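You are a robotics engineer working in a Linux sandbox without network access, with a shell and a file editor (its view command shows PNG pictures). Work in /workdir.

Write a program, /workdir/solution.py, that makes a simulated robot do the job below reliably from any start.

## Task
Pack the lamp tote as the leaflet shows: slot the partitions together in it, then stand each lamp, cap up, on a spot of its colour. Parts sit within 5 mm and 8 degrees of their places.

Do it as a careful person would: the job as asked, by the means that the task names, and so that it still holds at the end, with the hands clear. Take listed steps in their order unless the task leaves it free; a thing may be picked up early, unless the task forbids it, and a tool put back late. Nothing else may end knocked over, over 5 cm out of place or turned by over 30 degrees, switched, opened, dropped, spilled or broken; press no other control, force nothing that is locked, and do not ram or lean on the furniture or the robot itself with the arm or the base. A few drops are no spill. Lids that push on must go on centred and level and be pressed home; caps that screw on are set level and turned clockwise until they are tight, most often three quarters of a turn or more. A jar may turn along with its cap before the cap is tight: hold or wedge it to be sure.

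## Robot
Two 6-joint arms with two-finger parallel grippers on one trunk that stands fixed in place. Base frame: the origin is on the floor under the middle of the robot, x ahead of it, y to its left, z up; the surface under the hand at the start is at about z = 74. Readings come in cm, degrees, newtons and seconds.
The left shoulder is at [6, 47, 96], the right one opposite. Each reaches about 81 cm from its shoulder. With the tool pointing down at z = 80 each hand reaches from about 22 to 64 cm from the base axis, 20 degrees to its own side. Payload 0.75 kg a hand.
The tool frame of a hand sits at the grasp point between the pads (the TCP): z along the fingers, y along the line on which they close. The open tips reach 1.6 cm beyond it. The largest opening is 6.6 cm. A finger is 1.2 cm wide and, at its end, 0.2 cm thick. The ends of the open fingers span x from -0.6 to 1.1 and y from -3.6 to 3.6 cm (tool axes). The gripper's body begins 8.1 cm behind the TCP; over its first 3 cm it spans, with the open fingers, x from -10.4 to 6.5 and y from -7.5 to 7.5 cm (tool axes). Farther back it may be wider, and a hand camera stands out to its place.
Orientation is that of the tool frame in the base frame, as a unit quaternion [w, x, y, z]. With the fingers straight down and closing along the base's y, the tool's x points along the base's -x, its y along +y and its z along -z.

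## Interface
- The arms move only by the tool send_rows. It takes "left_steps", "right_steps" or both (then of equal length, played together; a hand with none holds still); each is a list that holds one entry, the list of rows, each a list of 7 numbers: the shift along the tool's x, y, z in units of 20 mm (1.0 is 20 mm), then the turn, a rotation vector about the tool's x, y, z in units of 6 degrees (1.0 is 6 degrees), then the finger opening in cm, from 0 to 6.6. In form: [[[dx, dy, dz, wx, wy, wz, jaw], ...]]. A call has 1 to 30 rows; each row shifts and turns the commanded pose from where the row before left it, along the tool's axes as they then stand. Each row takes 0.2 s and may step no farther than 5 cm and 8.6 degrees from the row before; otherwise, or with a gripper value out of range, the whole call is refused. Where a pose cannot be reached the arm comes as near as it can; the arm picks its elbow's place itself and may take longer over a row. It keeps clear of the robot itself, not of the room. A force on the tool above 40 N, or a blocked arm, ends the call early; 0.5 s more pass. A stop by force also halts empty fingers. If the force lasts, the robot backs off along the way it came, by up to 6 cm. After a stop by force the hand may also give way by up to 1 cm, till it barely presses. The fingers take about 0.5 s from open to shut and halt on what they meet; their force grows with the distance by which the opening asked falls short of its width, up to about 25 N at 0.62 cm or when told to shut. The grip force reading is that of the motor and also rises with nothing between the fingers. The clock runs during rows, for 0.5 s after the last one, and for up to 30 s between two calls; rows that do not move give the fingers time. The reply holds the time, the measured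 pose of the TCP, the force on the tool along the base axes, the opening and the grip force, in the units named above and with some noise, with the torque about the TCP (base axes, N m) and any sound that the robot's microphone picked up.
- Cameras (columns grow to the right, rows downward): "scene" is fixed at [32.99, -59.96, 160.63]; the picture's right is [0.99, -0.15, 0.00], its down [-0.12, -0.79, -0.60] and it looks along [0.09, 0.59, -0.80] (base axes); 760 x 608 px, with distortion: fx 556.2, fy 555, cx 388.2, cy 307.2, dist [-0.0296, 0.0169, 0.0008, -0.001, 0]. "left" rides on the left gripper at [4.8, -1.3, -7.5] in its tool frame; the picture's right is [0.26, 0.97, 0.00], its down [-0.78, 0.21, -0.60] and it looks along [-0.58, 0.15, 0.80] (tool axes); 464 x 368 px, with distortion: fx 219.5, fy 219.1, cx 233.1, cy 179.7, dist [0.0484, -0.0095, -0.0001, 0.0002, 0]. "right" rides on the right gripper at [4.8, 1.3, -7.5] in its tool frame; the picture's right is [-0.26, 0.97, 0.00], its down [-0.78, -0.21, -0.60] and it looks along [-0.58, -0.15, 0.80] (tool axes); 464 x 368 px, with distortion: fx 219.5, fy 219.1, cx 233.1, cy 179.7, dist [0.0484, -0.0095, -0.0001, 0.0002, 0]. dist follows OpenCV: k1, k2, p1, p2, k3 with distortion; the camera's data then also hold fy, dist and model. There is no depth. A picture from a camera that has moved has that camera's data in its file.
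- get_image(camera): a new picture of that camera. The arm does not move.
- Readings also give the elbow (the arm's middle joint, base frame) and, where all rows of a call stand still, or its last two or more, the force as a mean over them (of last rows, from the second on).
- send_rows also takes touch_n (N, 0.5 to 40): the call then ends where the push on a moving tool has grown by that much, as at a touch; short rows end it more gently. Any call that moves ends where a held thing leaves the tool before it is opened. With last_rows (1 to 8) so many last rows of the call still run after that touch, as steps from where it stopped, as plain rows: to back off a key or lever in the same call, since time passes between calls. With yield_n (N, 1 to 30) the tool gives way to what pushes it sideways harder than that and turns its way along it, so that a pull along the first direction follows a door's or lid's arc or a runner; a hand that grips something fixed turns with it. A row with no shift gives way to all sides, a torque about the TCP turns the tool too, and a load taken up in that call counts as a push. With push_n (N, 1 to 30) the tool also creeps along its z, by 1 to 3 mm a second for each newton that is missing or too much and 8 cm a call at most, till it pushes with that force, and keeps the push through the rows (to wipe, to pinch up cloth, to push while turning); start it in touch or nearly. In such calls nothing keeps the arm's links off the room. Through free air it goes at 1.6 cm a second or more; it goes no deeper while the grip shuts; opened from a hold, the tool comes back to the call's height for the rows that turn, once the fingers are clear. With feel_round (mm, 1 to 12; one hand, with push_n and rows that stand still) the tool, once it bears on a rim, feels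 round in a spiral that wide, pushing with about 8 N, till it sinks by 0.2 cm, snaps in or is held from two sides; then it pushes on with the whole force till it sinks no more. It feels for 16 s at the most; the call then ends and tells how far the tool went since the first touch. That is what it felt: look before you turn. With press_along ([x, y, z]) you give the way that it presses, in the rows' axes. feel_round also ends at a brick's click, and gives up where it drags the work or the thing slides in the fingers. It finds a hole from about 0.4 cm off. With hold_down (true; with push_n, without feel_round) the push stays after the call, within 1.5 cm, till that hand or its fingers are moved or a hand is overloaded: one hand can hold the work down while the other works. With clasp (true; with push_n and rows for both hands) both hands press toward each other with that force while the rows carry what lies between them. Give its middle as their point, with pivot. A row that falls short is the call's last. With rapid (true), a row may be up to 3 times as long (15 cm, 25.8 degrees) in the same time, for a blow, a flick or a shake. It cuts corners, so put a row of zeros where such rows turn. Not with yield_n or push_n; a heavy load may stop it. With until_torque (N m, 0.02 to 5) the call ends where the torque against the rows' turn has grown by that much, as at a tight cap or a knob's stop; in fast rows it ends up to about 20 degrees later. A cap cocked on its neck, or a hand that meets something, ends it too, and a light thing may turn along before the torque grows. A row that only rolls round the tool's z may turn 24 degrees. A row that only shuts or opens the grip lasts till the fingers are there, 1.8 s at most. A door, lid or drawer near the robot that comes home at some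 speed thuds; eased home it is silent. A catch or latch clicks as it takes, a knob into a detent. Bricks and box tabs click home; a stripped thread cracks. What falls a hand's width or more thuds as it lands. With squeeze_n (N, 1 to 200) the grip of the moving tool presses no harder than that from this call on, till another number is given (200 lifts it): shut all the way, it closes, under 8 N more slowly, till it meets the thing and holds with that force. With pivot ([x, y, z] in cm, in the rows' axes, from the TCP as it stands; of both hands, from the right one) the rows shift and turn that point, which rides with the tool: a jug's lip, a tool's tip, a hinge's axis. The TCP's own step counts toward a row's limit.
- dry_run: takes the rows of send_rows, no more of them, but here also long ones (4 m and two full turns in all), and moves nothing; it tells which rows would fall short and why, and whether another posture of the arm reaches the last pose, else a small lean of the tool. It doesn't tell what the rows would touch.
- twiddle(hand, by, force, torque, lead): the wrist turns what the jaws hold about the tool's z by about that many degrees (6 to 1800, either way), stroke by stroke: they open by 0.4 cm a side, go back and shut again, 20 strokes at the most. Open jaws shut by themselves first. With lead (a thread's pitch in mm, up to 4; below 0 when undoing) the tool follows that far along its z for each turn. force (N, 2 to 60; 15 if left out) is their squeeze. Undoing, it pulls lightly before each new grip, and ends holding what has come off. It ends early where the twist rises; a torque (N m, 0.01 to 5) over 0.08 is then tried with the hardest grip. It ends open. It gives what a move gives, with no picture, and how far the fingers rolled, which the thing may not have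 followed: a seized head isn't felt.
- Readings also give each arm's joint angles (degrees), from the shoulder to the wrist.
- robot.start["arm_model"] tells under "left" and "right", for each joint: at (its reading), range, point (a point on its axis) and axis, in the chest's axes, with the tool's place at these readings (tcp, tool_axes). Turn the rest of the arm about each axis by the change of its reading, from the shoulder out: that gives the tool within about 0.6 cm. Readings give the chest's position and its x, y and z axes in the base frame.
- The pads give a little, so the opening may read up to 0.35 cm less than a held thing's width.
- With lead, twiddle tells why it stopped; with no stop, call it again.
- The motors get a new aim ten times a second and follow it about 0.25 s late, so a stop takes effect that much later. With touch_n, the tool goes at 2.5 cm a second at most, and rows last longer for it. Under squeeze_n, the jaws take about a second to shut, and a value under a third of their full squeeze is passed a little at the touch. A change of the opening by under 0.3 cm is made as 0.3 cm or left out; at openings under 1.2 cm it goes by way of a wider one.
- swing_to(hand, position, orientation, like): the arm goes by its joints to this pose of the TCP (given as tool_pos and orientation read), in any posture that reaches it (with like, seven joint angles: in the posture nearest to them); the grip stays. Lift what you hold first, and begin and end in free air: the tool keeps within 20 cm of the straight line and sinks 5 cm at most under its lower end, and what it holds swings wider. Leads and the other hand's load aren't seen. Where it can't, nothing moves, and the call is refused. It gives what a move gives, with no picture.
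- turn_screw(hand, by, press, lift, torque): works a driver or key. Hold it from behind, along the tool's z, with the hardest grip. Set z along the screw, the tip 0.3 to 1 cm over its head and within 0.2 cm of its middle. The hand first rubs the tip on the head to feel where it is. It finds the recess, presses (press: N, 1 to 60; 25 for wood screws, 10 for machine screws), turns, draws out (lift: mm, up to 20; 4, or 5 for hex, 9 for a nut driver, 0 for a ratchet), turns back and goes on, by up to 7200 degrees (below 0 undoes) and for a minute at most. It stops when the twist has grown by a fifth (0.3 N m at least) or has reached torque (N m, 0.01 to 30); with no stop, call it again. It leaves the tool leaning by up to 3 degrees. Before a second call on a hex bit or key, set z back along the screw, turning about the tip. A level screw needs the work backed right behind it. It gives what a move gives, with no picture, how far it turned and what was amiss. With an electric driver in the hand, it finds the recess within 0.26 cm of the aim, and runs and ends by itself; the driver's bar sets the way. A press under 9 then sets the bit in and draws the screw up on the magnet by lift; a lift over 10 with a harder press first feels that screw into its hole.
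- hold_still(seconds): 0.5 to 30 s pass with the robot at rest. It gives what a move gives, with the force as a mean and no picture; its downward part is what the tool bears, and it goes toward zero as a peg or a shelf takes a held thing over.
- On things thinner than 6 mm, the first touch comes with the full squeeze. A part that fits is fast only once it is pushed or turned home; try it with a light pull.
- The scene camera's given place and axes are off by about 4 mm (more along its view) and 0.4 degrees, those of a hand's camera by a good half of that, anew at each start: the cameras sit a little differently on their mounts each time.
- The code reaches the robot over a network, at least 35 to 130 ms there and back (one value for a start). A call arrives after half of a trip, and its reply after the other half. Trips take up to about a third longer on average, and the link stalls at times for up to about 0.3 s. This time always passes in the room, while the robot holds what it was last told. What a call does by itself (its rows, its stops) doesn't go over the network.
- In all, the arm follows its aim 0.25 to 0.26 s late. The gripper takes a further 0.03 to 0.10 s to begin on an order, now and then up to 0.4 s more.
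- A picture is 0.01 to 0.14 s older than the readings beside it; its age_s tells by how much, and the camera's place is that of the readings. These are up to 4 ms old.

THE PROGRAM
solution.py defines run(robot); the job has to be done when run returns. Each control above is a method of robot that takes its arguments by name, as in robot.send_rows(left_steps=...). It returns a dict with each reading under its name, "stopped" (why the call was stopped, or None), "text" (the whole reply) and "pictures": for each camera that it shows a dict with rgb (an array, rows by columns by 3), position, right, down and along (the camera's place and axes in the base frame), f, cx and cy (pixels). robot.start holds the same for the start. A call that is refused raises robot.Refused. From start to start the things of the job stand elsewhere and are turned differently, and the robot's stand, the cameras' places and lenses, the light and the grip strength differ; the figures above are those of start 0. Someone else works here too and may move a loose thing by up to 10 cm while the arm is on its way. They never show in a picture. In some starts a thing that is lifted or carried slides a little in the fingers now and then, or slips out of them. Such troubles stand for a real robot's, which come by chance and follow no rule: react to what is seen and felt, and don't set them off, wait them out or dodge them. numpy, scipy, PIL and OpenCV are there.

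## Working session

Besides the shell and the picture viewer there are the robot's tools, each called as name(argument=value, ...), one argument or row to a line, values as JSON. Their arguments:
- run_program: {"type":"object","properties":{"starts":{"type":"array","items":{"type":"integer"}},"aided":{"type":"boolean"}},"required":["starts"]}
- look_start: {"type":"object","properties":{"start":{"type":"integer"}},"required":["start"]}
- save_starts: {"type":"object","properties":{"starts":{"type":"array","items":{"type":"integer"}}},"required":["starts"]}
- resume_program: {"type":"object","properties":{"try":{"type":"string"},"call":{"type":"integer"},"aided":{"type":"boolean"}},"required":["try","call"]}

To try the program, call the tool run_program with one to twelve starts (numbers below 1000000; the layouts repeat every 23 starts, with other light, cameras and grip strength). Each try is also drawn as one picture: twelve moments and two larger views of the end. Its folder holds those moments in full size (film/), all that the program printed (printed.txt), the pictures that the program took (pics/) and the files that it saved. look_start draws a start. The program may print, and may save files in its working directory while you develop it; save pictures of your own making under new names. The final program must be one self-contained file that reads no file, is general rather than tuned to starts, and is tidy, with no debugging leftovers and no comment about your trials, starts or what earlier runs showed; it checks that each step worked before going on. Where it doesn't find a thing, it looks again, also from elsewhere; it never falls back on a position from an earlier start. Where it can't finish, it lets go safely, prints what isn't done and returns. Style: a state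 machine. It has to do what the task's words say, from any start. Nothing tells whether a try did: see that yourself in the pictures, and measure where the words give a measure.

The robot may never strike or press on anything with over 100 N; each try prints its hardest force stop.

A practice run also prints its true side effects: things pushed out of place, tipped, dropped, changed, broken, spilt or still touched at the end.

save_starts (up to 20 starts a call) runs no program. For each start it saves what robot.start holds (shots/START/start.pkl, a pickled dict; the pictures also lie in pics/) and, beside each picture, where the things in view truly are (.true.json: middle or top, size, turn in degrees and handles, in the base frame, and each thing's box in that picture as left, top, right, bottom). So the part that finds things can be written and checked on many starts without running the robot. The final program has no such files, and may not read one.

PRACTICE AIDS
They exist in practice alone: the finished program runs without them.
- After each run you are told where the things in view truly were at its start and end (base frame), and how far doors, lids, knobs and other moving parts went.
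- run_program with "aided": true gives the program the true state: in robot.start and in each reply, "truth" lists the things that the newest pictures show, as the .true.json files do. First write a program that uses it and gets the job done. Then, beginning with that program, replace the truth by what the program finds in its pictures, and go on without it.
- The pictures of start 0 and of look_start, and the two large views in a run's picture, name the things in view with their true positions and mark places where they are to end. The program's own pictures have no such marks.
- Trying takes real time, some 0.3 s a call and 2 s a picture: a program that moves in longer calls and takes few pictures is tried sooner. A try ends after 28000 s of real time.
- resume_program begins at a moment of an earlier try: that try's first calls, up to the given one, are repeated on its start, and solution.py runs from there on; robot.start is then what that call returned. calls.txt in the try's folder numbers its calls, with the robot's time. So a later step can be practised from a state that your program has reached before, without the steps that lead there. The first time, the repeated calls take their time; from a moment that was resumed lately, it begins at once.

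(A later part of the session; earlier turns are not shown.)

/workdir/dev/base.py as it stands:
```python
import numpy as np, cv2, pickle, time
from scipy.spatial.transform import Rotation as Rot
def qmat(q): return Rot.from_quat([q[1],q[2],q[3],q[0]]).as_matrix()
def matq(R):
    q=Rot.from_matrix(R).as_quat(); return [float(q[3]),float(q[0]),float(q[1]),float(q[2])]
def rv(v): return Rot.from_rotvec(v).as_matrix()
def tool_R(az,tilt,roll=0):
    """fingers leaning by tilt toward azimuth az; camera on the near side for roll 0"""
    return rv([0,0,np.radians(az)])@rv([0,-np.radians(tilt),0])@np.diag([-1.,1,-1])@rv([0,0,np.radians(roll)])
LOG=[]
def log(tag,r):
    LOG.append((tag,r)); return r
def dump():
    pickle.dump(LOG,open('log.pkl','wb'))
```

run_program(
  starts=[0],
  aided=true,
)

```text
start 0: the program ran to its end; ended at 55 s after 73 calls; force stops 0; side effects: none; picture: runs/003_start0/film.png
truly, at the start (base frame, cm): grey lamp tote middle [44.1, 0.8, 76.7], turned -87.0 degrees; long partition middle [59.1, -1.5, 77.3], turned -82.0 degrees; short partition middle [58.4, -21.7, 77.3], turned -1.0 degrees; short partition middle [58.3, -25.7, 77.3], turned -1.0 degrees; short partition middle [58.1, -29.7, 77.3], turned -1.0 degrees; short partition middle [58.0, -33.7, 77.3], turned -1.0 degrees; red reflector lamp middle [63.9, 23.2, 77.8], turned -118.0 degrees; red reflector lamp middle [39.2, -37.5, 77.8], turned 31.0 degrees; yellow reflector lamp middle [32.3, 32.7, 77.8], turned -89.0 degrees; yellow reflector lamp middle [57.2, 32.2, 77.8], turned 77.0 degrees; green reflector lamp middle [40.8, -22.6, 77.8], turned -12.0 degrees; green reflector lamp middle [48.8, 24.9, 77.8], turned -42.0 degrees; blue reflector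 lamp middle [30.7, 25.2, 77.8], turned 18.0 degrees; blue reflector lamp middle [28.8, -17.8, 77.8], turned 33.0 degrees; white reflector lamp middle [40.1, 44.1, 77.8], turned 73.0 degrees; white reflector lamp middle [30.5, 9.3, 77.8], turned -66.0 degrees
truly, at the end (base frame, cm): grey lamp tote middle [44.1, 0.8, 76.7], turned -87.0 degrees; long partition middle [59.1, -1.5, 77.3], turned -82.0 degrees; short partition middle [58.4, -21.7, 77.3], turned -1.0 degrees; short partition middle [58.3, -25.7, 77.3], turned -1.0 degrees; short partition middle [58.1, -29.7, 77.3], turned -1.0 degrees; short partition middle [58.0, -33.7, 77.3], turned -1.0 degrees; red reflector lamp middle [63.9, 23.2, 77.8], turned -118.0 degrees; red reflector lamp middle [39.2, -37.5, 77.8], turned 31.0 degrees; yellow reflector lamp middle [32.3, 32.7, 77.8], turned -89.0 degrees; yellow reflector lamp middle [57.2, 32.2, 77.8], turned 77.0 degrees; green reflector lamp middle [40.8, -22.6, 77.8], turned -12.0 degrees; green reflector lamp middle [48.8, 24.9, 77.8], turned -42.0 degrees; blue reflector lamp middle [30.7, 25.2, 77.8], turned 18.0 degrees; blue reflector lamp middle [28.8, -17.8, 77.8], turned 33.0 degrees; white reflector lamp middle [40.1, 44.1, 77.8], turned 73.0 degrees; white reflector lamp middle [30.5, 9.3, 77.8], turned -66.0 degrees
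8.58] [-0.003, -0.002, 1.0, -0.004] [-13.1, -17.8, -12.1] [51.7, 38.9, 0.0, 25.5, 0.1, 116.1, 51.4]
## y1mm None []
38.4 [37.21, -7.31, 108.56] [-0.003, -0.002, 1.0, -0.004] [-11.8, -16.7, -11.5] [51.8, 39.8, 0.0, 23.9, 0.1, 116.8, 51.5]
## img None ['right']
taken
['stopped', 'text', 'taken', 'truth', 'pictures']
## a None []
clock: 40.3
left_tool_pos: [39.04, 30.41, 101.1]
left_orientation: [-0.004, 0.0, 1.0, 0.001]
left_contact_force: [-0.2, 0.2, -1.1]
left_wrist_torque: [0.01, 0.02, -0.02]
left_gripper_width: 6.59
left_finger_force: 0.0
left_joint angles: [26.6, 2.9, 0.0, 95.9, 0.1, 81.6, 26.5]
left_elbow: [12.69, 43.72, 125.7]
right_tool_pos: [42.86, -3.99, 91.63]
right_orientation: [-0.005, -0.706, 0.708, 0.0]
right_contact_force: [4.8, 6.2, 4.6]
right_wrist_torque: [-0.22, 0.24, -0.02]
right_gripper_width: 6.59
right_finger_force: 0.1
right_joint angles: [49.4, 50.1, 0.0, 38.1, 0.0, 92.3, -40.4]
right_elbow: [23.49, -26.61, 110.69]
chest position: [-0.01, 0.0, 95.98]
chest axes: [[1.0, 0.0, 0.0], [0.0, 1.0, 0.0], [0.0, 0.0, 1.0]]
['stopped', 'text', 'clock', 'left_tool_pos', 'left_orientation', 'left_contact_force', 'left_wrist_torque', 'left_gripper_width', 'left_finger_force', 'left_joint angles', 'left_elbow', 'right_tool_pos', 'right_orientation', 'right_contact_force', 'right_wrist_torque', 'right_gripper_width', 'right_finger_force', 'right_joint angles', 'right_elbow', 'chest position', 'chest axes', 'truth', 'pictures']
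## b None []
41.6 [43.84, 2.88, 85.48] [-0.116, 0.699, -0.696, -0.119] [1.2, 3.4, 4.2] [48.8, 54.4, 0.0, 43.8, 13.7, 67.9, -45.1]
## c None []
43.5 [49.47, -8.32, 83.17] [0.153, -0.091, 0.984, 0.001] [14.4, 14.7, -3.4] [45.5, 45.0, 0.0, 66.1, -13.4, 56.0, 41.1]
## d None []
44.7 [54.21, -12.45, 83.37] [0.145, -0.253, 0.956, 0.034] [-2.3, -1.5, -2.2] [36.5, 45.0, 0.0, 65.6, -3.1, 52.6, 8.3]
## e None []
46.5 [55.65, -36.01, 83.71] [0.051, -0.57, 0.818, 0.055] [15.6, 3.3, -4.6] [9.3, 37.0, 0.0, 78.6, 9.3, 62.2, -64.7]
## f None []
48.4 [51.34, -28.41, 83.72] [-0.023, -0.002, 1.0, -0.007] [-3.2, -3.5, -5.3] [22.2, 36.9, 0.0, 78.2, 0.3, 67.6, 21.8]
## g None []
49.6 [39.88, -22.25, 86.47] [-0.017, -0.001, 1.0, -0.011] [12.6, 8.2, -0.9] [36.1, 22.2, 0.0, 98.0, 0.2, 62.1, 35.8]
## h None []
51.4 [39.74, -22.28, 86.42] [-0.017, -0.001, 1.0, -0.011] [10.9, 7.7, -2.0] [36.1, 22.1, 0.0, 98.4, 0.2, 62.0, 35.9]
## i None []
54.6 [39.7, -22.29, 86.44] [-0.017, -0.001, 1.0, -0.011] [9.4, 7.0, -2.1] [36.2, 22.0, 0.0, 98.5, 0.2, 61.9, 35.9]
```

```bash
cd /workdir/runs/003_start0; ls . pics; cut -c1-330 printed.txt | grep -v '^left\|^chest' | grep -v '^## .*mm' | head -85
```

```text
.:
calls.txt
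film
film.png
log.pkl
pics
printed.txt
solution.py

pics:
000_left.json
000_left.png
000_right.json
000_right.png
000_scene.json
000_scene.png
060_right.json
060_right.png
062_right.json
062_right.png
064_right.json
064_right.png
067_right.json
067_right.png
069_right.json
069_right.png
071_right.json
071_right.png
073_right.json
073_right.png
076_right.json
076_right.png
077_scene.json
077_scene.png
079_left.json
079_left.png
081_left.json
081_left.png
082_scene.json
082_scene.png
['Refused', 'start']
## zero None []
clock: 0.8
right_tool_pos: [27.77, -8.42, 107.12]
right_orientation: [-0.003, -0.002, 1.0, -0.005]
right_contact_force: [-1.2, -3.6, -2.6]
right_mean force: [-1.63, -2.18, -1.91]
right_wrist_torque: [0.28, -0.04, 0.02]
right_gripper_width: 6.59
right_finger_force: 0.0
right_joint angles: [60.6, 17.9, 0.0, 63.8, 0.0, 99.1, 60.3]
right_elbow: [13.31, -34.1, 122.7]
right joints allow a turn about the tool's z of: [110.0, -230.0]
['stopped', 'text', 'clock', 'left_tool_pos', 'left_orientation', 'left_contact_force', 'left_mean force', 'left_wrist_torque', 'left_gripper_width', 'left_finger_force', 'left_joint angles', 'left_elbow', 'right_tool_pos', 'right_orientation', 'right_contact_force', 'right_mean force', 'right_wrist_torque', 'right_gripper_width
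## zero None []
1.5 [27.77, -8.42, 107.13] [-0.003, -0.002, 1.0, -0.005] [-1.0, -3.2, -2.1] [60.6, 17.9, 0.0, 63.8, 0.0, 99.1, 60.3]
## zero None []
2.3 [27.77, -8.42, 107.13] [-0.003, -0.002, 1.0, -0.005] [-1.6, -3.2, -1.3] [60.6, 17.9, 0.0, 63.8, 0.0, 99.1, 60.3]
## zero None []
3.0 [27.77, -8.42, 107.13] [-0.003, -0.002, 1.0, -0.005] [-1.6, -2.0, -2.2] [60.6, 17.9, 0.0, 63.8, 0.0, 99.1, 60.3]
{'stopped': None, 'text': 'right hand would fall short: row 1 (row 1: the arm is stretched; short by 27.3 cm and 0.0 degrees; no clear posture reaches the last pose from here)', 'right hand would fall short': 'row 1 (row 1: the arm is stretched; short by 27.3 cm and 0.0 degrees; no clear posture reaches the last pose from here)'
{'stopped': None, 'text': 'every row is in reach', 'every row is in reach': '', 'truth': [{'name': 'grey lamp tote', 'centre': [44.1, 0.8, 76.7], 'size': [29.1, 12.0, 5.4], 'yaw': -87.0, 'tilt': 0, 'foot_top_z': [74.0, 79.4]}, {'name': 'long partition', 'centre': [59.1, -1.5, 77.3], 'size': [28.0, 0.3, 5.0], 'yaw': -82.0, 'tilt'
## fw None []
4.2 [37.66, -8.45, 107.3] [-0.003, -0.001, 1.0, -0.004] [-15.4, -18.2, -11.4] [50.6, 33.9, 0.0, 37.3, 0.0, 109.4, 50.5]
## zero None []
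4.9 [37.7, -8.45, 107.34] [-0.003, -0.001, 1.0, -0.004] [-14.6, -16.8, -11.0] [50.6, 34.1, 0.0, 36.9, 0.0, 109.6, 50.4]
## zero None []
5.7 [37.71, -8.45, 107.35] [-0.003, -0.001, 1.0, -0.004] [-13.6, -16.4, -10.6] [50.6, 34.1, 0.0, 36.8, 0.0, 109.6, 50.4]
## zero None []
6.4 [37.72, -8.46, 107.34] [-0.003, -0.001, 1.0, -0.004] [-13.0, -15.7, -10.9] [50.6, 34.1, 0.0, 36.8, 0.0, 109.6, 50.4]
7.2 [37.8, -8.42, 107.37] [-0.003, -0.001, 1.0, -0.004] [-16.3, -19.0, -12.3] [50.5, 34.5, 0.0, 36.1, 0.0, 110.0, 50.4]
7.9 [37.81, -8.42, 107.37] [-0.003, -0.001, 1.0, -0.004] [-14.5, -17.2, -11.6] [50.5, 34.5, 0.0, 36.0, 0.0, 110.0, 50.4]
8.7 [37.94, -8.35, 107.28] [-0.003, -0.001, 1.0, -0.004] [-15.1, -18.5, -12.0] [50.4, 35.0, 0.0, 35.3, 0.0, 110.3, 50.3]
9.4 [38.01, -8.39, 107.3] [-0.003, -0.001, 1.0, -0.004] [-15.3, -16.2, -11.2] [50.3, 35.0, 0.0, 35.2, 0.0, 110.3, 50.2]
10.2 [38.09, -8.33, 107.31] [-0.003, -0.001, 1.0, -0.004] [-15.8, -17.8, -12.4] [50.3, 35.4, 0.0, 34.5, 0.0, 110.6, 50.1]
10.9 [38.17, -8.37, 107.35] [-0.003, -0.001, 1.0, -0.004] [-16.2, -18.1, -12.5] [50.2, 35.5, 0.0, 34.3, 0.0, 110.7, 50.0]
11.7 [38.18, -8.38, 107.36] [-0.003, -0.001, 1.0, -0.004] [-12.0, -13.6, -9.0] [50.2, 35.5, 0.0, 34.3, 0.0, 110.7, 50.0]
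12.4 [38.18, -8.38, 107.35] [-0.003, -0.001, 1.0, -0.004] [-2.8, -4.2, -1.4] [50.2, 35.5, 0.0, 34.3, 0.0, 110.7, 50.0]
13.2 [38.18, -8.39, 107.33] [-0.003, -0.001, 1.0, -0.004] [5.0, 6.5, 6.8] [50.2, 35.5, 0.0, 34.4, 0.0, 110.6, 50.0]
13.9 [38.14, -8.43, 107.13] [-0.004, -0.001, 1.0, -0.005] [6.9, 6.9, 6.5] [50.2, 35.4, 0.0, 34.9, 0.0, 110.5, 50.0]
14.8 [38.04, -8.38, 106.74] [-0.007, -0.002, 1.0, -0.009] [10.1, 13.1, 8.5] [50.3, 35.4, 0.0, 35.8, 0.0, 110.1, 50.0]
15.5 [37.95, -8.37, 106.68] [-0.008, -0.002, 1.0, -0.01] [12.2, 13.7, 10.0] [50.4, 35.3, 0.0, 36.0, 0.0, 110.1, 50.1]
16.3 [37.9, -8.34, 106.62] [-0.008, -0.002, 1.0, -0.01] [12.1, 14.3, 9.9] [50.5, 35.3, 0.0, 36.1, 0.0, 110.1, 50.2]
17.0 [37.87, -8.37, 106.21] [-0.01, -0.002, 1.0, -0.013] [14.9, 16.5, 10.3] [50.5, 35.3, 0.0, 37.1, 0.0, 109.6, 50.2]
17.8 [37.74, -8.29, 105.91] [-0.012, -0.002, 1.0, -0.016] [17.1, 19.6, 9.3] [50.7, 35.2, 0.0, 37.8, 0.0, 109.3, 50.4]
18.7 [37.63, -8.24, 105.82] [-0.013, -0.002, 1.0, -0.016] [14.7, 18.0, 7.8] [50.8, 35.1, 0.0, 38.1, 0.0, 109.1, 50.5]
19.5 [37.57, -8.2, 105.84] [-0.012, -0.002, 1.0, -0.016] [17.7, 20.2, 10.2] [50.9, 35.0, 0.0, 38.2, 0.0, 109.1, 50.6]
20.2 [37.46, -8.27, 105.85] [-0.013, -0.002, 1.0, -0.016] [17.8, 19.8, 10.5] [50.9, 34.7, 0.0, 38.9, 0.0, 108.8, 50.7]
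21.0 [37.45, -8.26, 105.86] [-0.012, -0.002, 1.0, -0.016] [4.7, 3.9, -1.6] [50.9, 34.7, 0.0, 38.8, 0.0, 108.9, 50.7]
21.7 [37.45, -8.29, 105.93] [-0.013, -0.002, 1.0, -0.016] [-3.2, -5.9, -8.6] [50.9, 34.7, 0.0, 38.6, 0.0, 109.1, 50.7]
22.5 [37.41, -8.29, 106.2] [-0.012, -0.002, 1.0, -0.016] [-5.1, -5.8, -8.3] [50.9, 34.7, 0.0, 38.1, 0.0, 109.5, 50.7]
23.2 [37.39, -8.31, 106.27] [-0.012, -0.002, 1.0, -0.015] [-4.6, -5.8, -9.4] [50.9, 34.7, 0.0, 38.0, 0.0, 109.6, 50.7]
24.0 [37.4, -8.34, 106.38] [-0.012, -0.002, 1.0, -0.015] [-5.3, -6.4, -9.0] [51.0, 34.7, 0.0, 37.7, 0.0, 109.8, 50.7]
24.7 [37.39, -8.33, 106.75] [-0.009, -0.002, 1.0, -0.012] [-6.2, -9.2, -10.4] [51.0, 34.7, 0.0, 36.9, 0.0, 110.2, 50.7]
25.5 [37.34, -8.35, 106.93] [-0.009, -0.002, 1.0, -0.012] [-6.6, -9.2, -9.8] [51.0, 34.7, 0.0, 36.5, 0.0, 110.6, 50.7]
26.2 [37.36, -8.32, 107.08] [-0.009, -0.002, 1.0, -0.01] [-7.5, -10.3, -10.0] [51.0, 34.8, 0.0, 36.2, 0.0, 110.7, 50.7]
27.0 [37.3, -8.39, 107.23] [-0.009, -0.002, 1.0, -0.011] [-8.2, -9.7, -10.4] [51.0, 34.8, 0.0, 35.8, 0.0, 111.0, 50.7]
27.7 [37.29, -8.39, 107.46] [-0.008, -0.002, 1.0, -0.01] [-8.8, -10.8, -10.3] [51.0, 34.8, 0.0, 35.3, 0.1, 111.4, 50.7]
28.5 [37.28, -8.38, 107.55] [-0.008, -0.002, 1.0, -0.01] [-9.5, -11.6, -10.9] [51.0, 34.8, 0.0, 35.2, 0.1, 111.5, 50.7]
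29.2 [37.28, -8.41, 107.96] [-0.006, -0.002, 1.0, -0.007] [-11.3, -14.1, -12.0] [51.0, 34.9, 0.0, 34.1, 0.1, 112.1, 50.7]
30.0 [37.29, -8.38, 108.12] [-0.005, -0.002, 1.0, -0.006] [-12.0, -14.5, -11.6] [51.0, 34.9, 0.0, 33.7, 0.1, 112.3, 50.7]
30.8 [37.25, -8.36, 108.52] [-0.003, -0.002, 1.0, -0.003] [-14.6, -18.0, -13.9] [51.0, 35.0, 0.0, 32.7, 0.1, 112.8, 50.8]
31.5 [37.24, -8.24, 108.55] [-0.003, -0.002, 1.0, -0.003] [-14.6, -19.3, -12.9] [51.1, 35.4, 0.0, 31.9, 0.1, 113.1, 50.9]
32.2 [37.21, -8.22, 108.57] [-0.003, -0.002, 1.0, -0.003] [-14.8, -18.1, -13.1] [51.1, 35.5, 0.0, 31.8, 0.1, 113.2, 51.0]
33.0 [37.21, -8.09, 108.52] [-0.003, -0.002, 1.0, -0.004] [-14.7, -17.8, -13.7] [51.2, 36.0, 0.0, 31.0, 0.1, 113.5, 51.1]
33.9 [37.27, -7.98, 108.51] [-0.003, -0.002, 1.0, -0.004] [-8.3, -9.6, -6.0] [51.3, 36.7, 0.0, 29.7, 0.1, 114.1, 51.1]
34.6 [37.24, -7.81, 108.55] [-0.003, -0.002, 1.0, -0.004] [-14.2, -18.5, -12.0] [51.4, 37.2, 0.0, 28.8, 0.1, 114.5, 51.2]
35.4 [37.24, -7.8, 108.55] [-0.003, -0.002, 1.0, -0.003] [-14.1, -17.7, -11.6] [51.4, 37.2, 0.0, 28.7, 0.1, 114.5, 51.2]
36.1 [37.21, -7.63, 108.57] [-0.003, -0.002, 1.0, -0.003] [-13.9, -18.3, -12.7] [51.6, 37.9, 0.0, 27.5, 0.1, 115.1, 51.3]
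36.9 [37.25, -7.59, 108.54] [-0.003, -0.002, 1.0, -0.003] [-13.9, -19.4, -12.1] [51.6, 38.3, 0.0, 26.8, 0.1, 115.3, 51.4]
37.6 [37.25, -7.48, 108.58] [-0.003, -0.002, 1.0, -0.004] [-13.1, -17.8, -12.1] [51.7, 38.9, 0.0, 25.5, 0.1, 116.1, 51.4]
38.4 [37.21, -7.31, 108.56] [-0.003, -0.002, 1.0, -0.004] [-11.8, -16.7, -11.5] [51.8, 39.8, 0.0, 23.9, 0.1, 116.8, 51.5]
## img None ['right']
taken
['stopped', 'text', 'taken', 'truth', 'pictures']
## a None []
clock: 40.3
right_tool_pos: [42.86, -3.99, 91.63]
right_orientation: [-0.005, -0.706, 0.708, 0.0]
right_contact_force: [4.8, 6.2, 4.6]
right_wrist_torque: [-0.22, 0.24, -0.02]
right_gripper_width: 6.59
right_finger_force: 0.1
right_joint angles: [49.4, 50.1, 0.0, 38.1, 0.0, 92.3, -40.4]
right_elbow: [23.49, -26.61, 110.69]
```

```bash
cd /workdir; cat > dev/mont.py <<'E'
import sys,cv2,numpy as np
def mont(files,out,cols=2,s=2.0,lab=True):
    ims=[]
    for f in files:
        im=cv2.imread(f) if isinstance(f,str) else f
        im=cv2.resize(im,None,fx=s,fy=s,interpolation=cv2.INTER_CUBIC if s>1 else cv2.INTER_AREA)
        if lab and isinstance(f,str): cv2.putText(im,f.split('/')[-1][:-4],(5,18),0,0.6,(0,255,255),2)
        ims.append(im)
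    h=max(i.shape[0] for i in ims); w=max(i.shape[1] for i in ims)
    rows=(len(ims)+cols-1)//cols
    M=np.zeros((rows*h,cols*w,3),np.uint8)
    for k,i in enumerate(ims): M[k//cols*h:k//cols*h+i.shape[0],k%cols*w:k%cols*w+i.shape[1]]=i
    cv2.imwrite(out,M)
if __name__=='__main__':
    mont(sys.argv[4:],sys.argv[1],int(sys.argv[2]),float(sys.argv[3]))
E
P=runs/003_start0/pics; python3 dev/mont.py tmp/a.png 2 2 $P/062_right.png $P/064_right.png $P/067_right.png $P/069_right.png;  python3 dev/mont.py tmp/b.png 2 2 $P/071_right.png $P/073_right.png $P/076_right.png $P/081_left.png; python3 dev/mont.py tmp/c.png 2 1.2 $P/077_scene.png $P/082_scene.png
```

```text
(no output)
```

View /workdir/tmp/a.png

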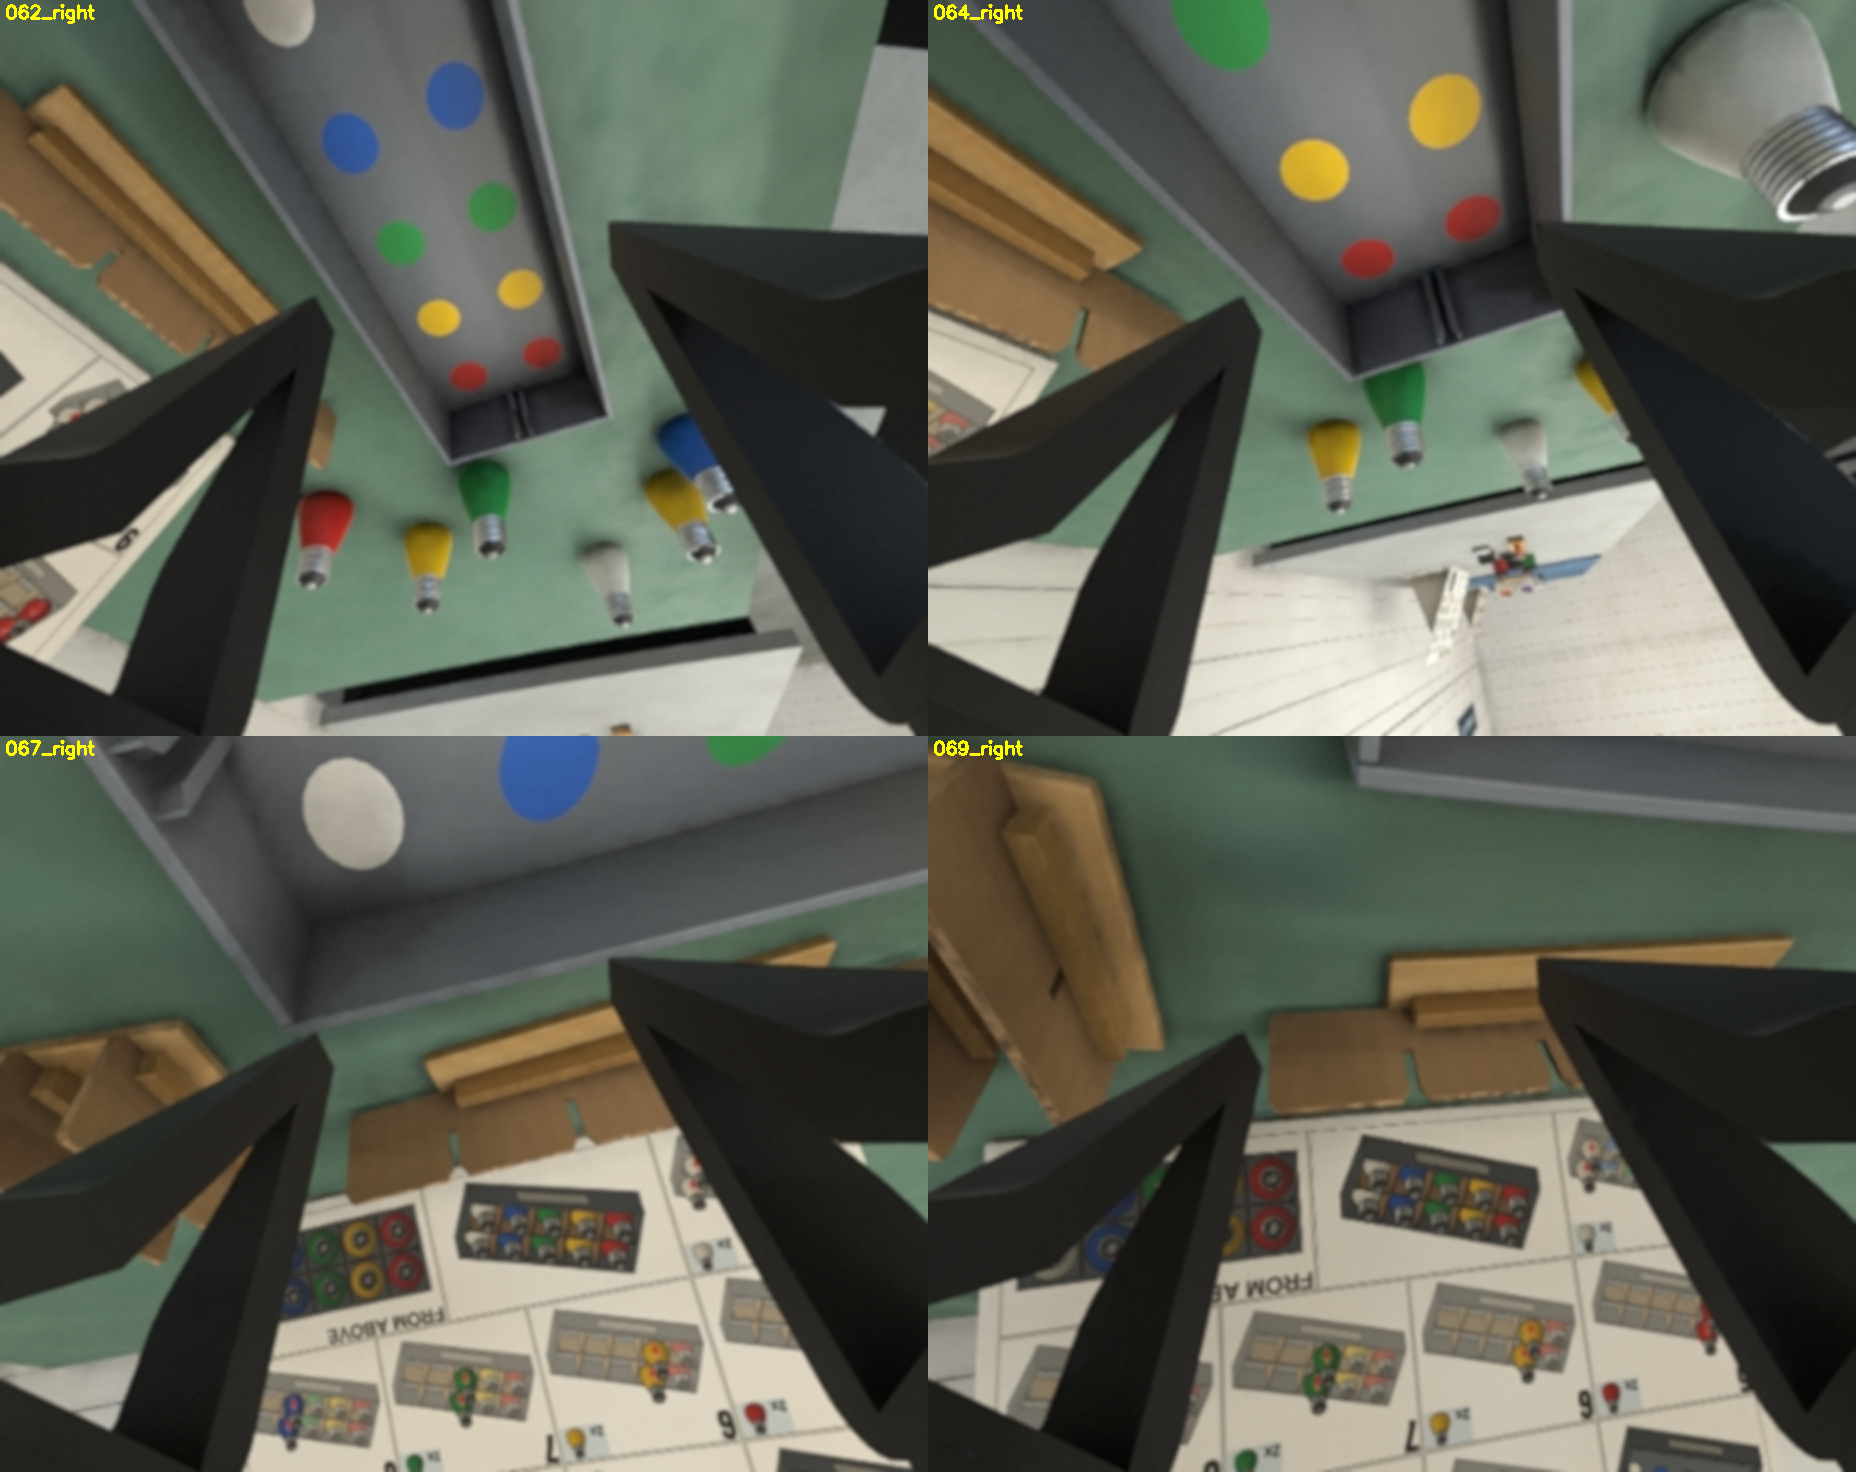

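View /workdir/tmp/b.png

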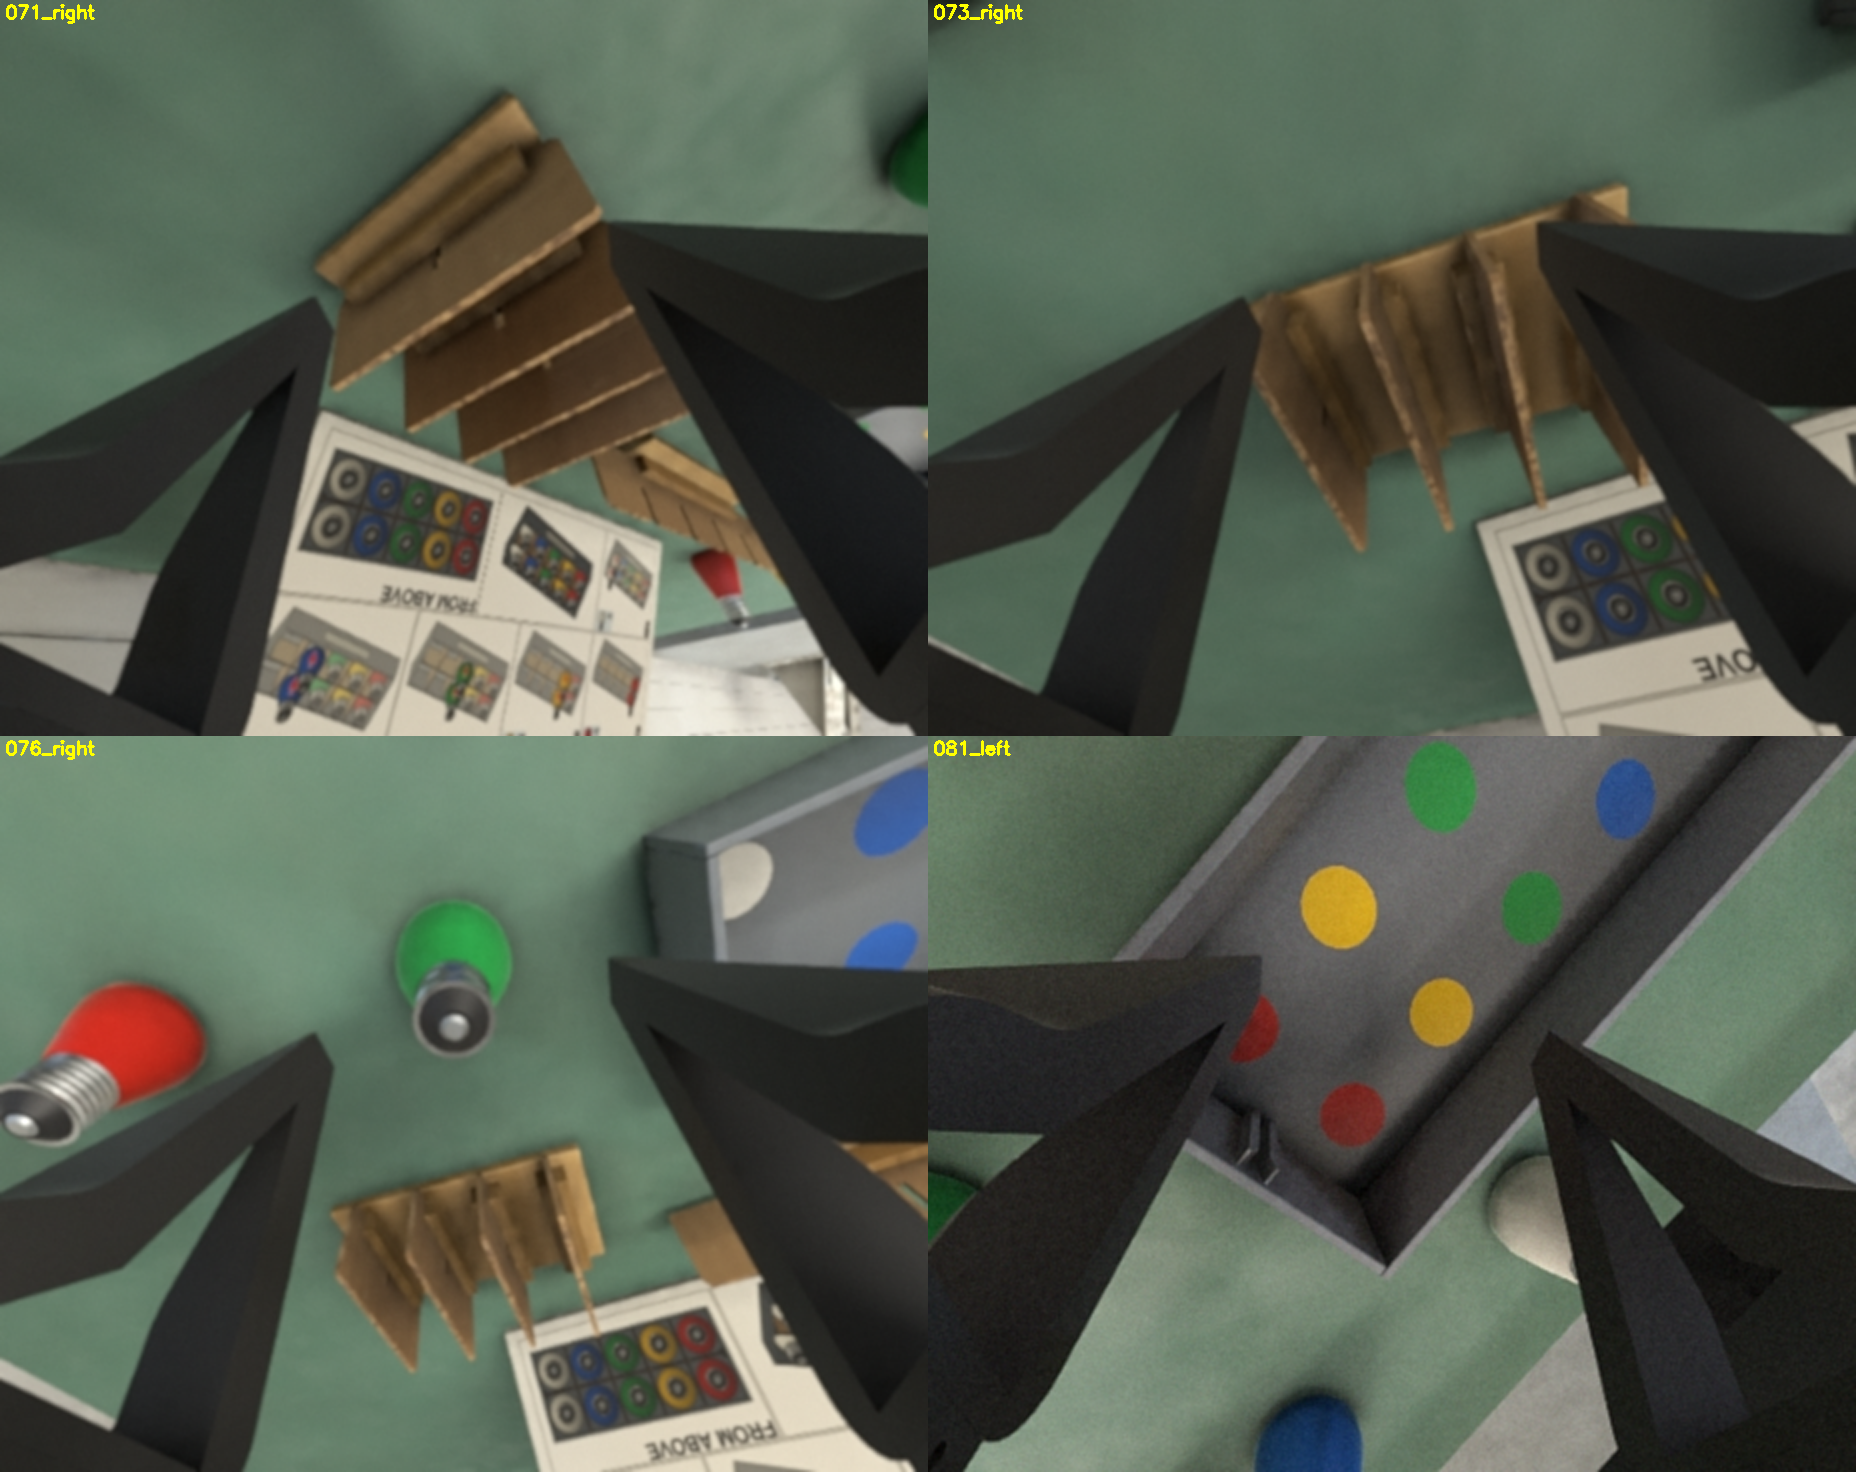

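View /workdir/tmp/c.png

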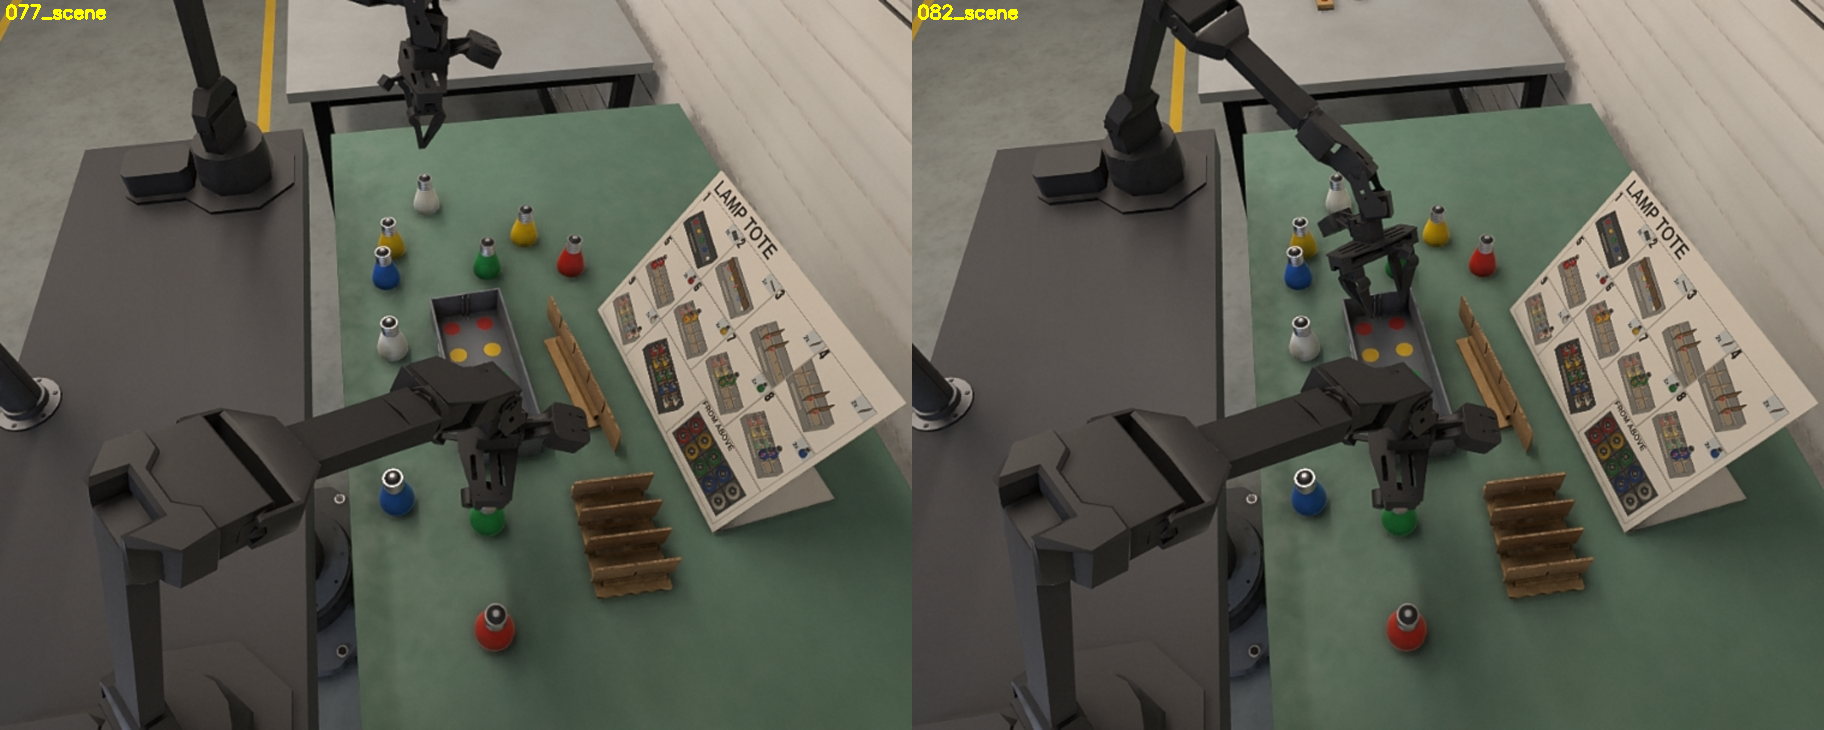

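```bash
cd /workdir/dev; cat > kin.py <<'E'
L_UP=np.hypot(30,5.955); L_FORE=30.0; L_HAND=20.0
def wrist_dist(h,p,R):
    s=np.array([6,47 if h=='left' else -47,96.])
    return np.linalg.norm(np.array(p)-R[:,2]*20-s)
E
cat > e2.py <<'E'
def run(robot):
    log('start',robot.start)
    rng=np.random.default_rng(1)
    tote=[t for t in robot.start['truth'] if 'tote' in t['name']][0]
    c=np.array(tote['centre']); c[2]=74.3
    def go(h,p,R,t):
        try:
            log(t,robot.swing_to(hand=h,position=[float(x) for x in p],orientation=matq(R)))
            LOG[-1][1]['cmd']=(h,np.array(p),R)
            return True
        except robot.Refused as e: print('refused',t,e); return False
    for h,o in (('right','left'),('left','right')):
        sg=1 if h=='left' else -1
        go(o,[35,-sg*45,104],tool_R(0,0),'park')
        for flip in (0,1):
            n=0
            while n<(22 if not flip else 10):
                p=c+[rng.uniform(-14,6),sg*rng.uniform(-8,22),rng.uniform(14,24)]
                rad=np.degrees(np.arctan2(p[1]-47*sg,p[0]-6))
                R=tool_R(rad+rng.uniform(-50,50),rng.uniform(0,40),rng.uniform(-50,50) if not flip else rng.uniform(115,160))
                if wrist_dist(h,p,R)>59.5: continue
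                cam=p+R@[4.8,-sg*1.3,-7.5]; al=R@[-.58,.15*sg,.8]
                d=c-cam; d/=np.linalg.norm(d)
                if d@al<np.cos(np.radians(22)) or (R.T@d)[0]<-.6: continue
                n+=1
                if go(h,p,R,'go'): log('img',robot.get_image(camera=h))
    dump()
E
cat base.py kin.py e2.py > ../solution.py
```

```text
(no output)
```

run_program(
  starts=[0,10,17],
  aided=true,
)

```text
start 0: the program ran to its end; ended at 123 s after 130 calls; force stops 0; side effects: none; picture: runs/004_start0/film.png
truly, at the start (base frame, cm): grey lamp tote middle [44.1, 0.8, 76.7], turned -87.0 degrees; long partition middle [59.1, -1.5, 77.3], turned -82.0 degrees; short partition middle [58.4, -21.7, 77.3], turned -1.0 degrees; short partition middle [58.3, -25.7, 77.3], turned -1.0 degrees; short partition middle [58.1, -29.7, 77.3], turned -1.0 degrees; short partition middle [58.0, -33.7, 77.3], turned -1.0 degrees; red reflector lamp middle [63.9, 23.2, 77.8], turned -118.0 degrees; red reflector lamp middle [39.2, -37.5, 77.8], turned 31.0 degrees; yellow reflector lamp middle [32.3, 32.7, 77.8], turned -89.0 degrees; yellow reflector lamp middle [57.2, 32.2, 77.8], turned 77.0 degrees; green reflector lamp middle [40.8, -22.6, 77.8], turned -12.0 degrees; green reflector lamp middle [48.8, 24.9, 77.8], turned -42.0 degrees; blue reflector lamp middle [30.7, 25.2, 77.8], turned 18.0 degrees; blue reflector lamp middle [28.8, -17.8, 77.8], turned 33.0 degrees; white reflector lamp middle [40.1, 44.1, 77.8], turned 73.0 degrees; white reflector lamp middle [30.5, 9.3, 77.8], turned -66.0 degrees
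truly, at the end (base frame, cm): grey lamp tote middle [44.1, 0.8, 76.7], turned -87.0 degrees; long partition middle [59.1, -1.5, 77.3], turned -82.0 degrees; short partition middle [58.4, -21.7, 77.3], turned -1.0 degrees; short partition middle [58.3, -25.7, 77.3], turned -1.0 degrees; short partition middle [58.1, -29.7, 77.3], turned -1.0 degrees; short partition middle [58.0, -33.7, 77.3], turned -1.0 degrees; red reflector lamp middle [63.9, 23.2, 77.8], turned -118.0 degrees; red reflector lamp middle [39.2, -37.5, 77.8], turned 31.0 degrees; yellow reflector lamp middle [32.3, 32.7, 77.8], turned -89.0 degrees; yellow reflector lamp middle [57.2, 32.2, 77.8], turned 77.0 degrees; green reflector lamp middle [40.8, -22.6, 77.8], turned -12.0 degrees; green reflector lamp middle [48.8, 24.9, 77.8], turned -42.0 degrees; blue reflector lamp middle [30.7, 25.2, 77.8], turned 18.0 degrees; blue reflector lamp middle [28.8, -17.8, 77.8], turned 33.0 degrees; white reflector lamp middle [40.1, 44.1, 77.8], turned 73.0 degrees; white reflector lamp middle [30.5, 9.3, 77.8], turned -66.0 degrees

start 10: the program ran to its end; ended at 128 s after 130 calls; force stops 0; side effects: none; picture: runs/004_start10/film.png
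truly, at the start (base frame, cm): grey lamp tote middle [38.9, -10.5, 76.7], turned -91.0 degrees; long partition middle [53.8, -2.5, 77.3], turned -88.0 degrees; short partition middle [59.8, -30.3, 77.3], turned -16.0 degrees; short partition middle [58.7, -34.2, 77.3], turned -16.0 degrees; short partition middle [57.6, -38.0, 77.3], turned -16.0 degrees; short partition middle [56.5, -41.9, 77.3], turned -16.0 degrees; red reflector lamp middle [27.7, 21.5, 77.8], turned 172.0 degrees; red reflector lamp middle [33.1, -42.1, 77.8], turned -49.0 degrees; yellow reflector lamp middle [58.7, 20.9, 77.8], turned 43.0 degrees; yellow reflector lamp middle [38.9, 23.5, 77.8], turned 120.0 degrees; green reflector lamp middle [40.4, -32.8, 77.8], turned 58.0 degrees; green reflector lamp middle [64.5, 9.3, 77.8], turned 54.0 degrees; blue reflector lamp middle [48.2, 13.4, 77.8], turned -117.0 degrees; blue reflector lamp middle [27.5, -20.4, 77.8], turned 70.0 degrees; white reflector lamp middle [48.1, 31.6, 77.8], turned -174.0 degrees; white reflector lamp middle [35.0, 11.2, 77.8], turned -38.0 degrees
truly, at the end (base frame, cm): grey lamp tote middle [38.9, -10.5, 76.7], turned -91.0 degrees; long partition middle [53.8, -2.5, 77.3], turned -88.0 degrees; short partition middle [59.8, -30.3, 77.3], turned -16.0 degrees; short partition middle [58.7, -34.2, 77.3], turned -16.0 degrees; short partition middle [57.6, -38.0, 77.3], turned -16.0 degrees; short partition middle [56.5, -41.9, 77.3], turned -16.0 degrees; red reflector lamp middle [33.1, -42.1, 77.8], turned -49.0 degrees; yellow reflector lamp middle [58.7, 20.9, 77.8], turned 43.0 degrees; yellow reflector lamp middle [38.9, 23.5, 77.8], turned 120.0 degrees; green reflector lamp middle [40.4, -32.8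, 77.8], turned 58.0 degrees; green reflector lamp middle [64.5, 9.3, 77.8], turned 54.0 degrees; blue reflector lamp middle [48.2, 13.4, 77.8], turned -117.0 degrees; blue reflector lamp middle [27.5, -20.4, 77.8], turned 70.0 degrees; white reflector lamp middle [48.1, 31.6, 77.8], turned -174.0 degrees; white reflector lamp middle [35.0, 11.2, 77.8], turned -38.0 degrees; narrow partition holder middle [53.8, -2.5, 75.1], turned -88.0 degrees

start 17: the program ran to its end; ended at 134 s after 130 calls; force stops 0; side effects: none; picture: runs/004_start17/film.png
truly, at the start (base frame, cm): grey lamp tote middle [34.5, 1.8, 76.7], turned -89.0 degrees; long partition middle [50.3, -5.9, 77.3], turned -90.0 degrees; short partition middle [39.7, -23.0, 77.3], turned 4.0 degrees; short partition middle [39.9, -27.0, 77.3], turned 4.0 degrees; short partition middle [40.2, -31.0, 77.3], turned 4.0 degrees; short partition middle [40.4, -35.0, 77.3], turned 4.0 degrees; red reflector lamp middle [66.0, 28.0, 77.8], turned 138.0 degrees; red reflector lamp middle [25.9, -18.8, 77.8], turned 14.0 degrees; yellow reflector lamp middle [26.9, 22.4, 77.8], turned 23.0 degrees; yellow reflector lamp middle [28.3, 33.9, 77.8], turned -40.0 degrees; green reflector lamp middle [29.3, -30.5, 77.8], turned -94.0 degrees; green reflector lamp middle [51.4, 36.3, 77.8], turned 11.0 degrees; blue reflector lamp middle [42.4, 39.8, 77.8], turned 114.0 degrees; blue reflector lamp middle [23.4, 4.8, 77.8], turned 30.0 degrees; white reflector lamp middle [38.5, 30.9, 77.8], turned -17.0 degrees; white reflector lamp middle [51.2, 22.4, 77.8], turned 77.0 degrees
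truly, at the end (base frame, cm): grey lamp tote middle [34.5, 1.8, 76.7], turned -89.0 degrees; long partition middle [50.3, -5.9, 77.3], turned -90.0 degrees; short partition middle [39.7, -23.0, 77.3], turned 4.0 degrees; short partition middle [39.9, -27.0, 77.3], turned 4.0 degrees; short partition middle [40.2, -31.0, 77.3], turned 4.0 degrees; short partition middle [40.4, -35.0, 77.3], turned 4.0 degrees; red reflector lamp middle [66.0, 28.0, 77.8], turned 138.0 degrees; red reflector lamp middle [25.9, -18.8, 77.8], turned 14.0 degrees; yellow reflector lamp middle [26.9, 22.4, 77.8], turned 23.0 degrees; yellow reflector lamp middle [28.3, 33.9, 77.8], turned -40.0 degrees; green reflector lamp middle [29.3, -30.5, 77.8], turned -94.0 degrees; green reflector lamp middle [51.4, 36.3, 77.8], turned 11.0 degrees; blue reflector lamp middle [42.4, 39.8, 77.8], turned 114.0 degrees; blue reflector lamp middle [23.4, 4.8, 77.8], turned 30.0 degrees; white reflector lamp middle [51.2, 22.4, 77.8], turned 77.0 degrees; narrow partition holder middle [50.3, -5.9, 75.1], turned -90.0 degrees
```

```bash
cd /workdir; cat > tmp/t.py <<'E'
import pickle,numpy as np,cv2,sys
sys.path.insert(0,'dev')
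from mont import mont
seen={}
ims=[]
for s in (0,10,17):
    L=pickle.load(open(f'runs/004_start{s}/log.pkl','rb'))
    for t,r in L:
        for th in r.get('truth',[]):
            seen.setdefault(th['name'],th)
    I=[r for t,r in L if t=='img']
    for k in (3,12,27,35,44,60):
        ims.append(list(I[k]['pictures'].values())[0]['rgb'][:,:,::-1].copy())
for k,v in seen.items(): print(v)
mont(ims,'tmp/a.png',6,0.7)
E
python3 tmp/t.py
```

```text
{'name': 'grey lamp tote', 'centre': [44.1, 0.8, 76.7], 'size': [29.1, 12.0, 5.4], 'yaw': -87.0, 'tilt': 0, 'foot_top_z': [74.0, 79.4]}
{'name': 'long partition', 'centre': [59.1, -1.5, 77.3], 'size': [28.0, 0.3, 5.0], 'yaw': -82.0, 'tilt': 0, 'foot_top_z': [74.8, 79.8]}
{'name': 'short partition', 'centre': [58.4, -21.7, 77.3], 'size': [11.0, 0.3, 5.0], 'yaw': -1.0, 'tilt': 0, 'foot_top_z': [74.8, 79.8]}
{'name': 'red reflector lamp', 'centre': [63.9, 23.2, 77.8], 'size': [5.0, 5.0, 7.7], 'yaw': -118.0, 'tilt': 0, 'foot_top_z': [74.0, 81.7]}
{'name': 'yellow reflector lamp', 'centre': [32.3, 32.7, 77.8], 'size': [5.0, 5.0, 7.7], 'yaw': -89.0, 'tilt': 0, 'foot_top_z': [74.0, 81.7]}
{'name': 'green reflector lamp', 'centre': [40.8, -22.6, 77.8], 'size': [5.0, 5.0, 7.7], 'yaw': -12.0, 'tilt': 0, 'foot_top_z': [74.0, 81.7]}
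{'name': 'blue reflector lamp', 'centre': [30.7, 25.2, 77.8], 'size': [5.0, 5.0, 7.7], 'yaw': 18.0, 'tilt': 0, 'foot_top_z': [74.0, 81.7]}
{'name': 'white reflector lamp', 'centre': [40.1, 44.1, 77.8], 'size': [5.0, 5.0, 7.7], 'yaw': 73.0, 'tilt': 0, 'foot_top_z': [74.0, 81.7]}
```

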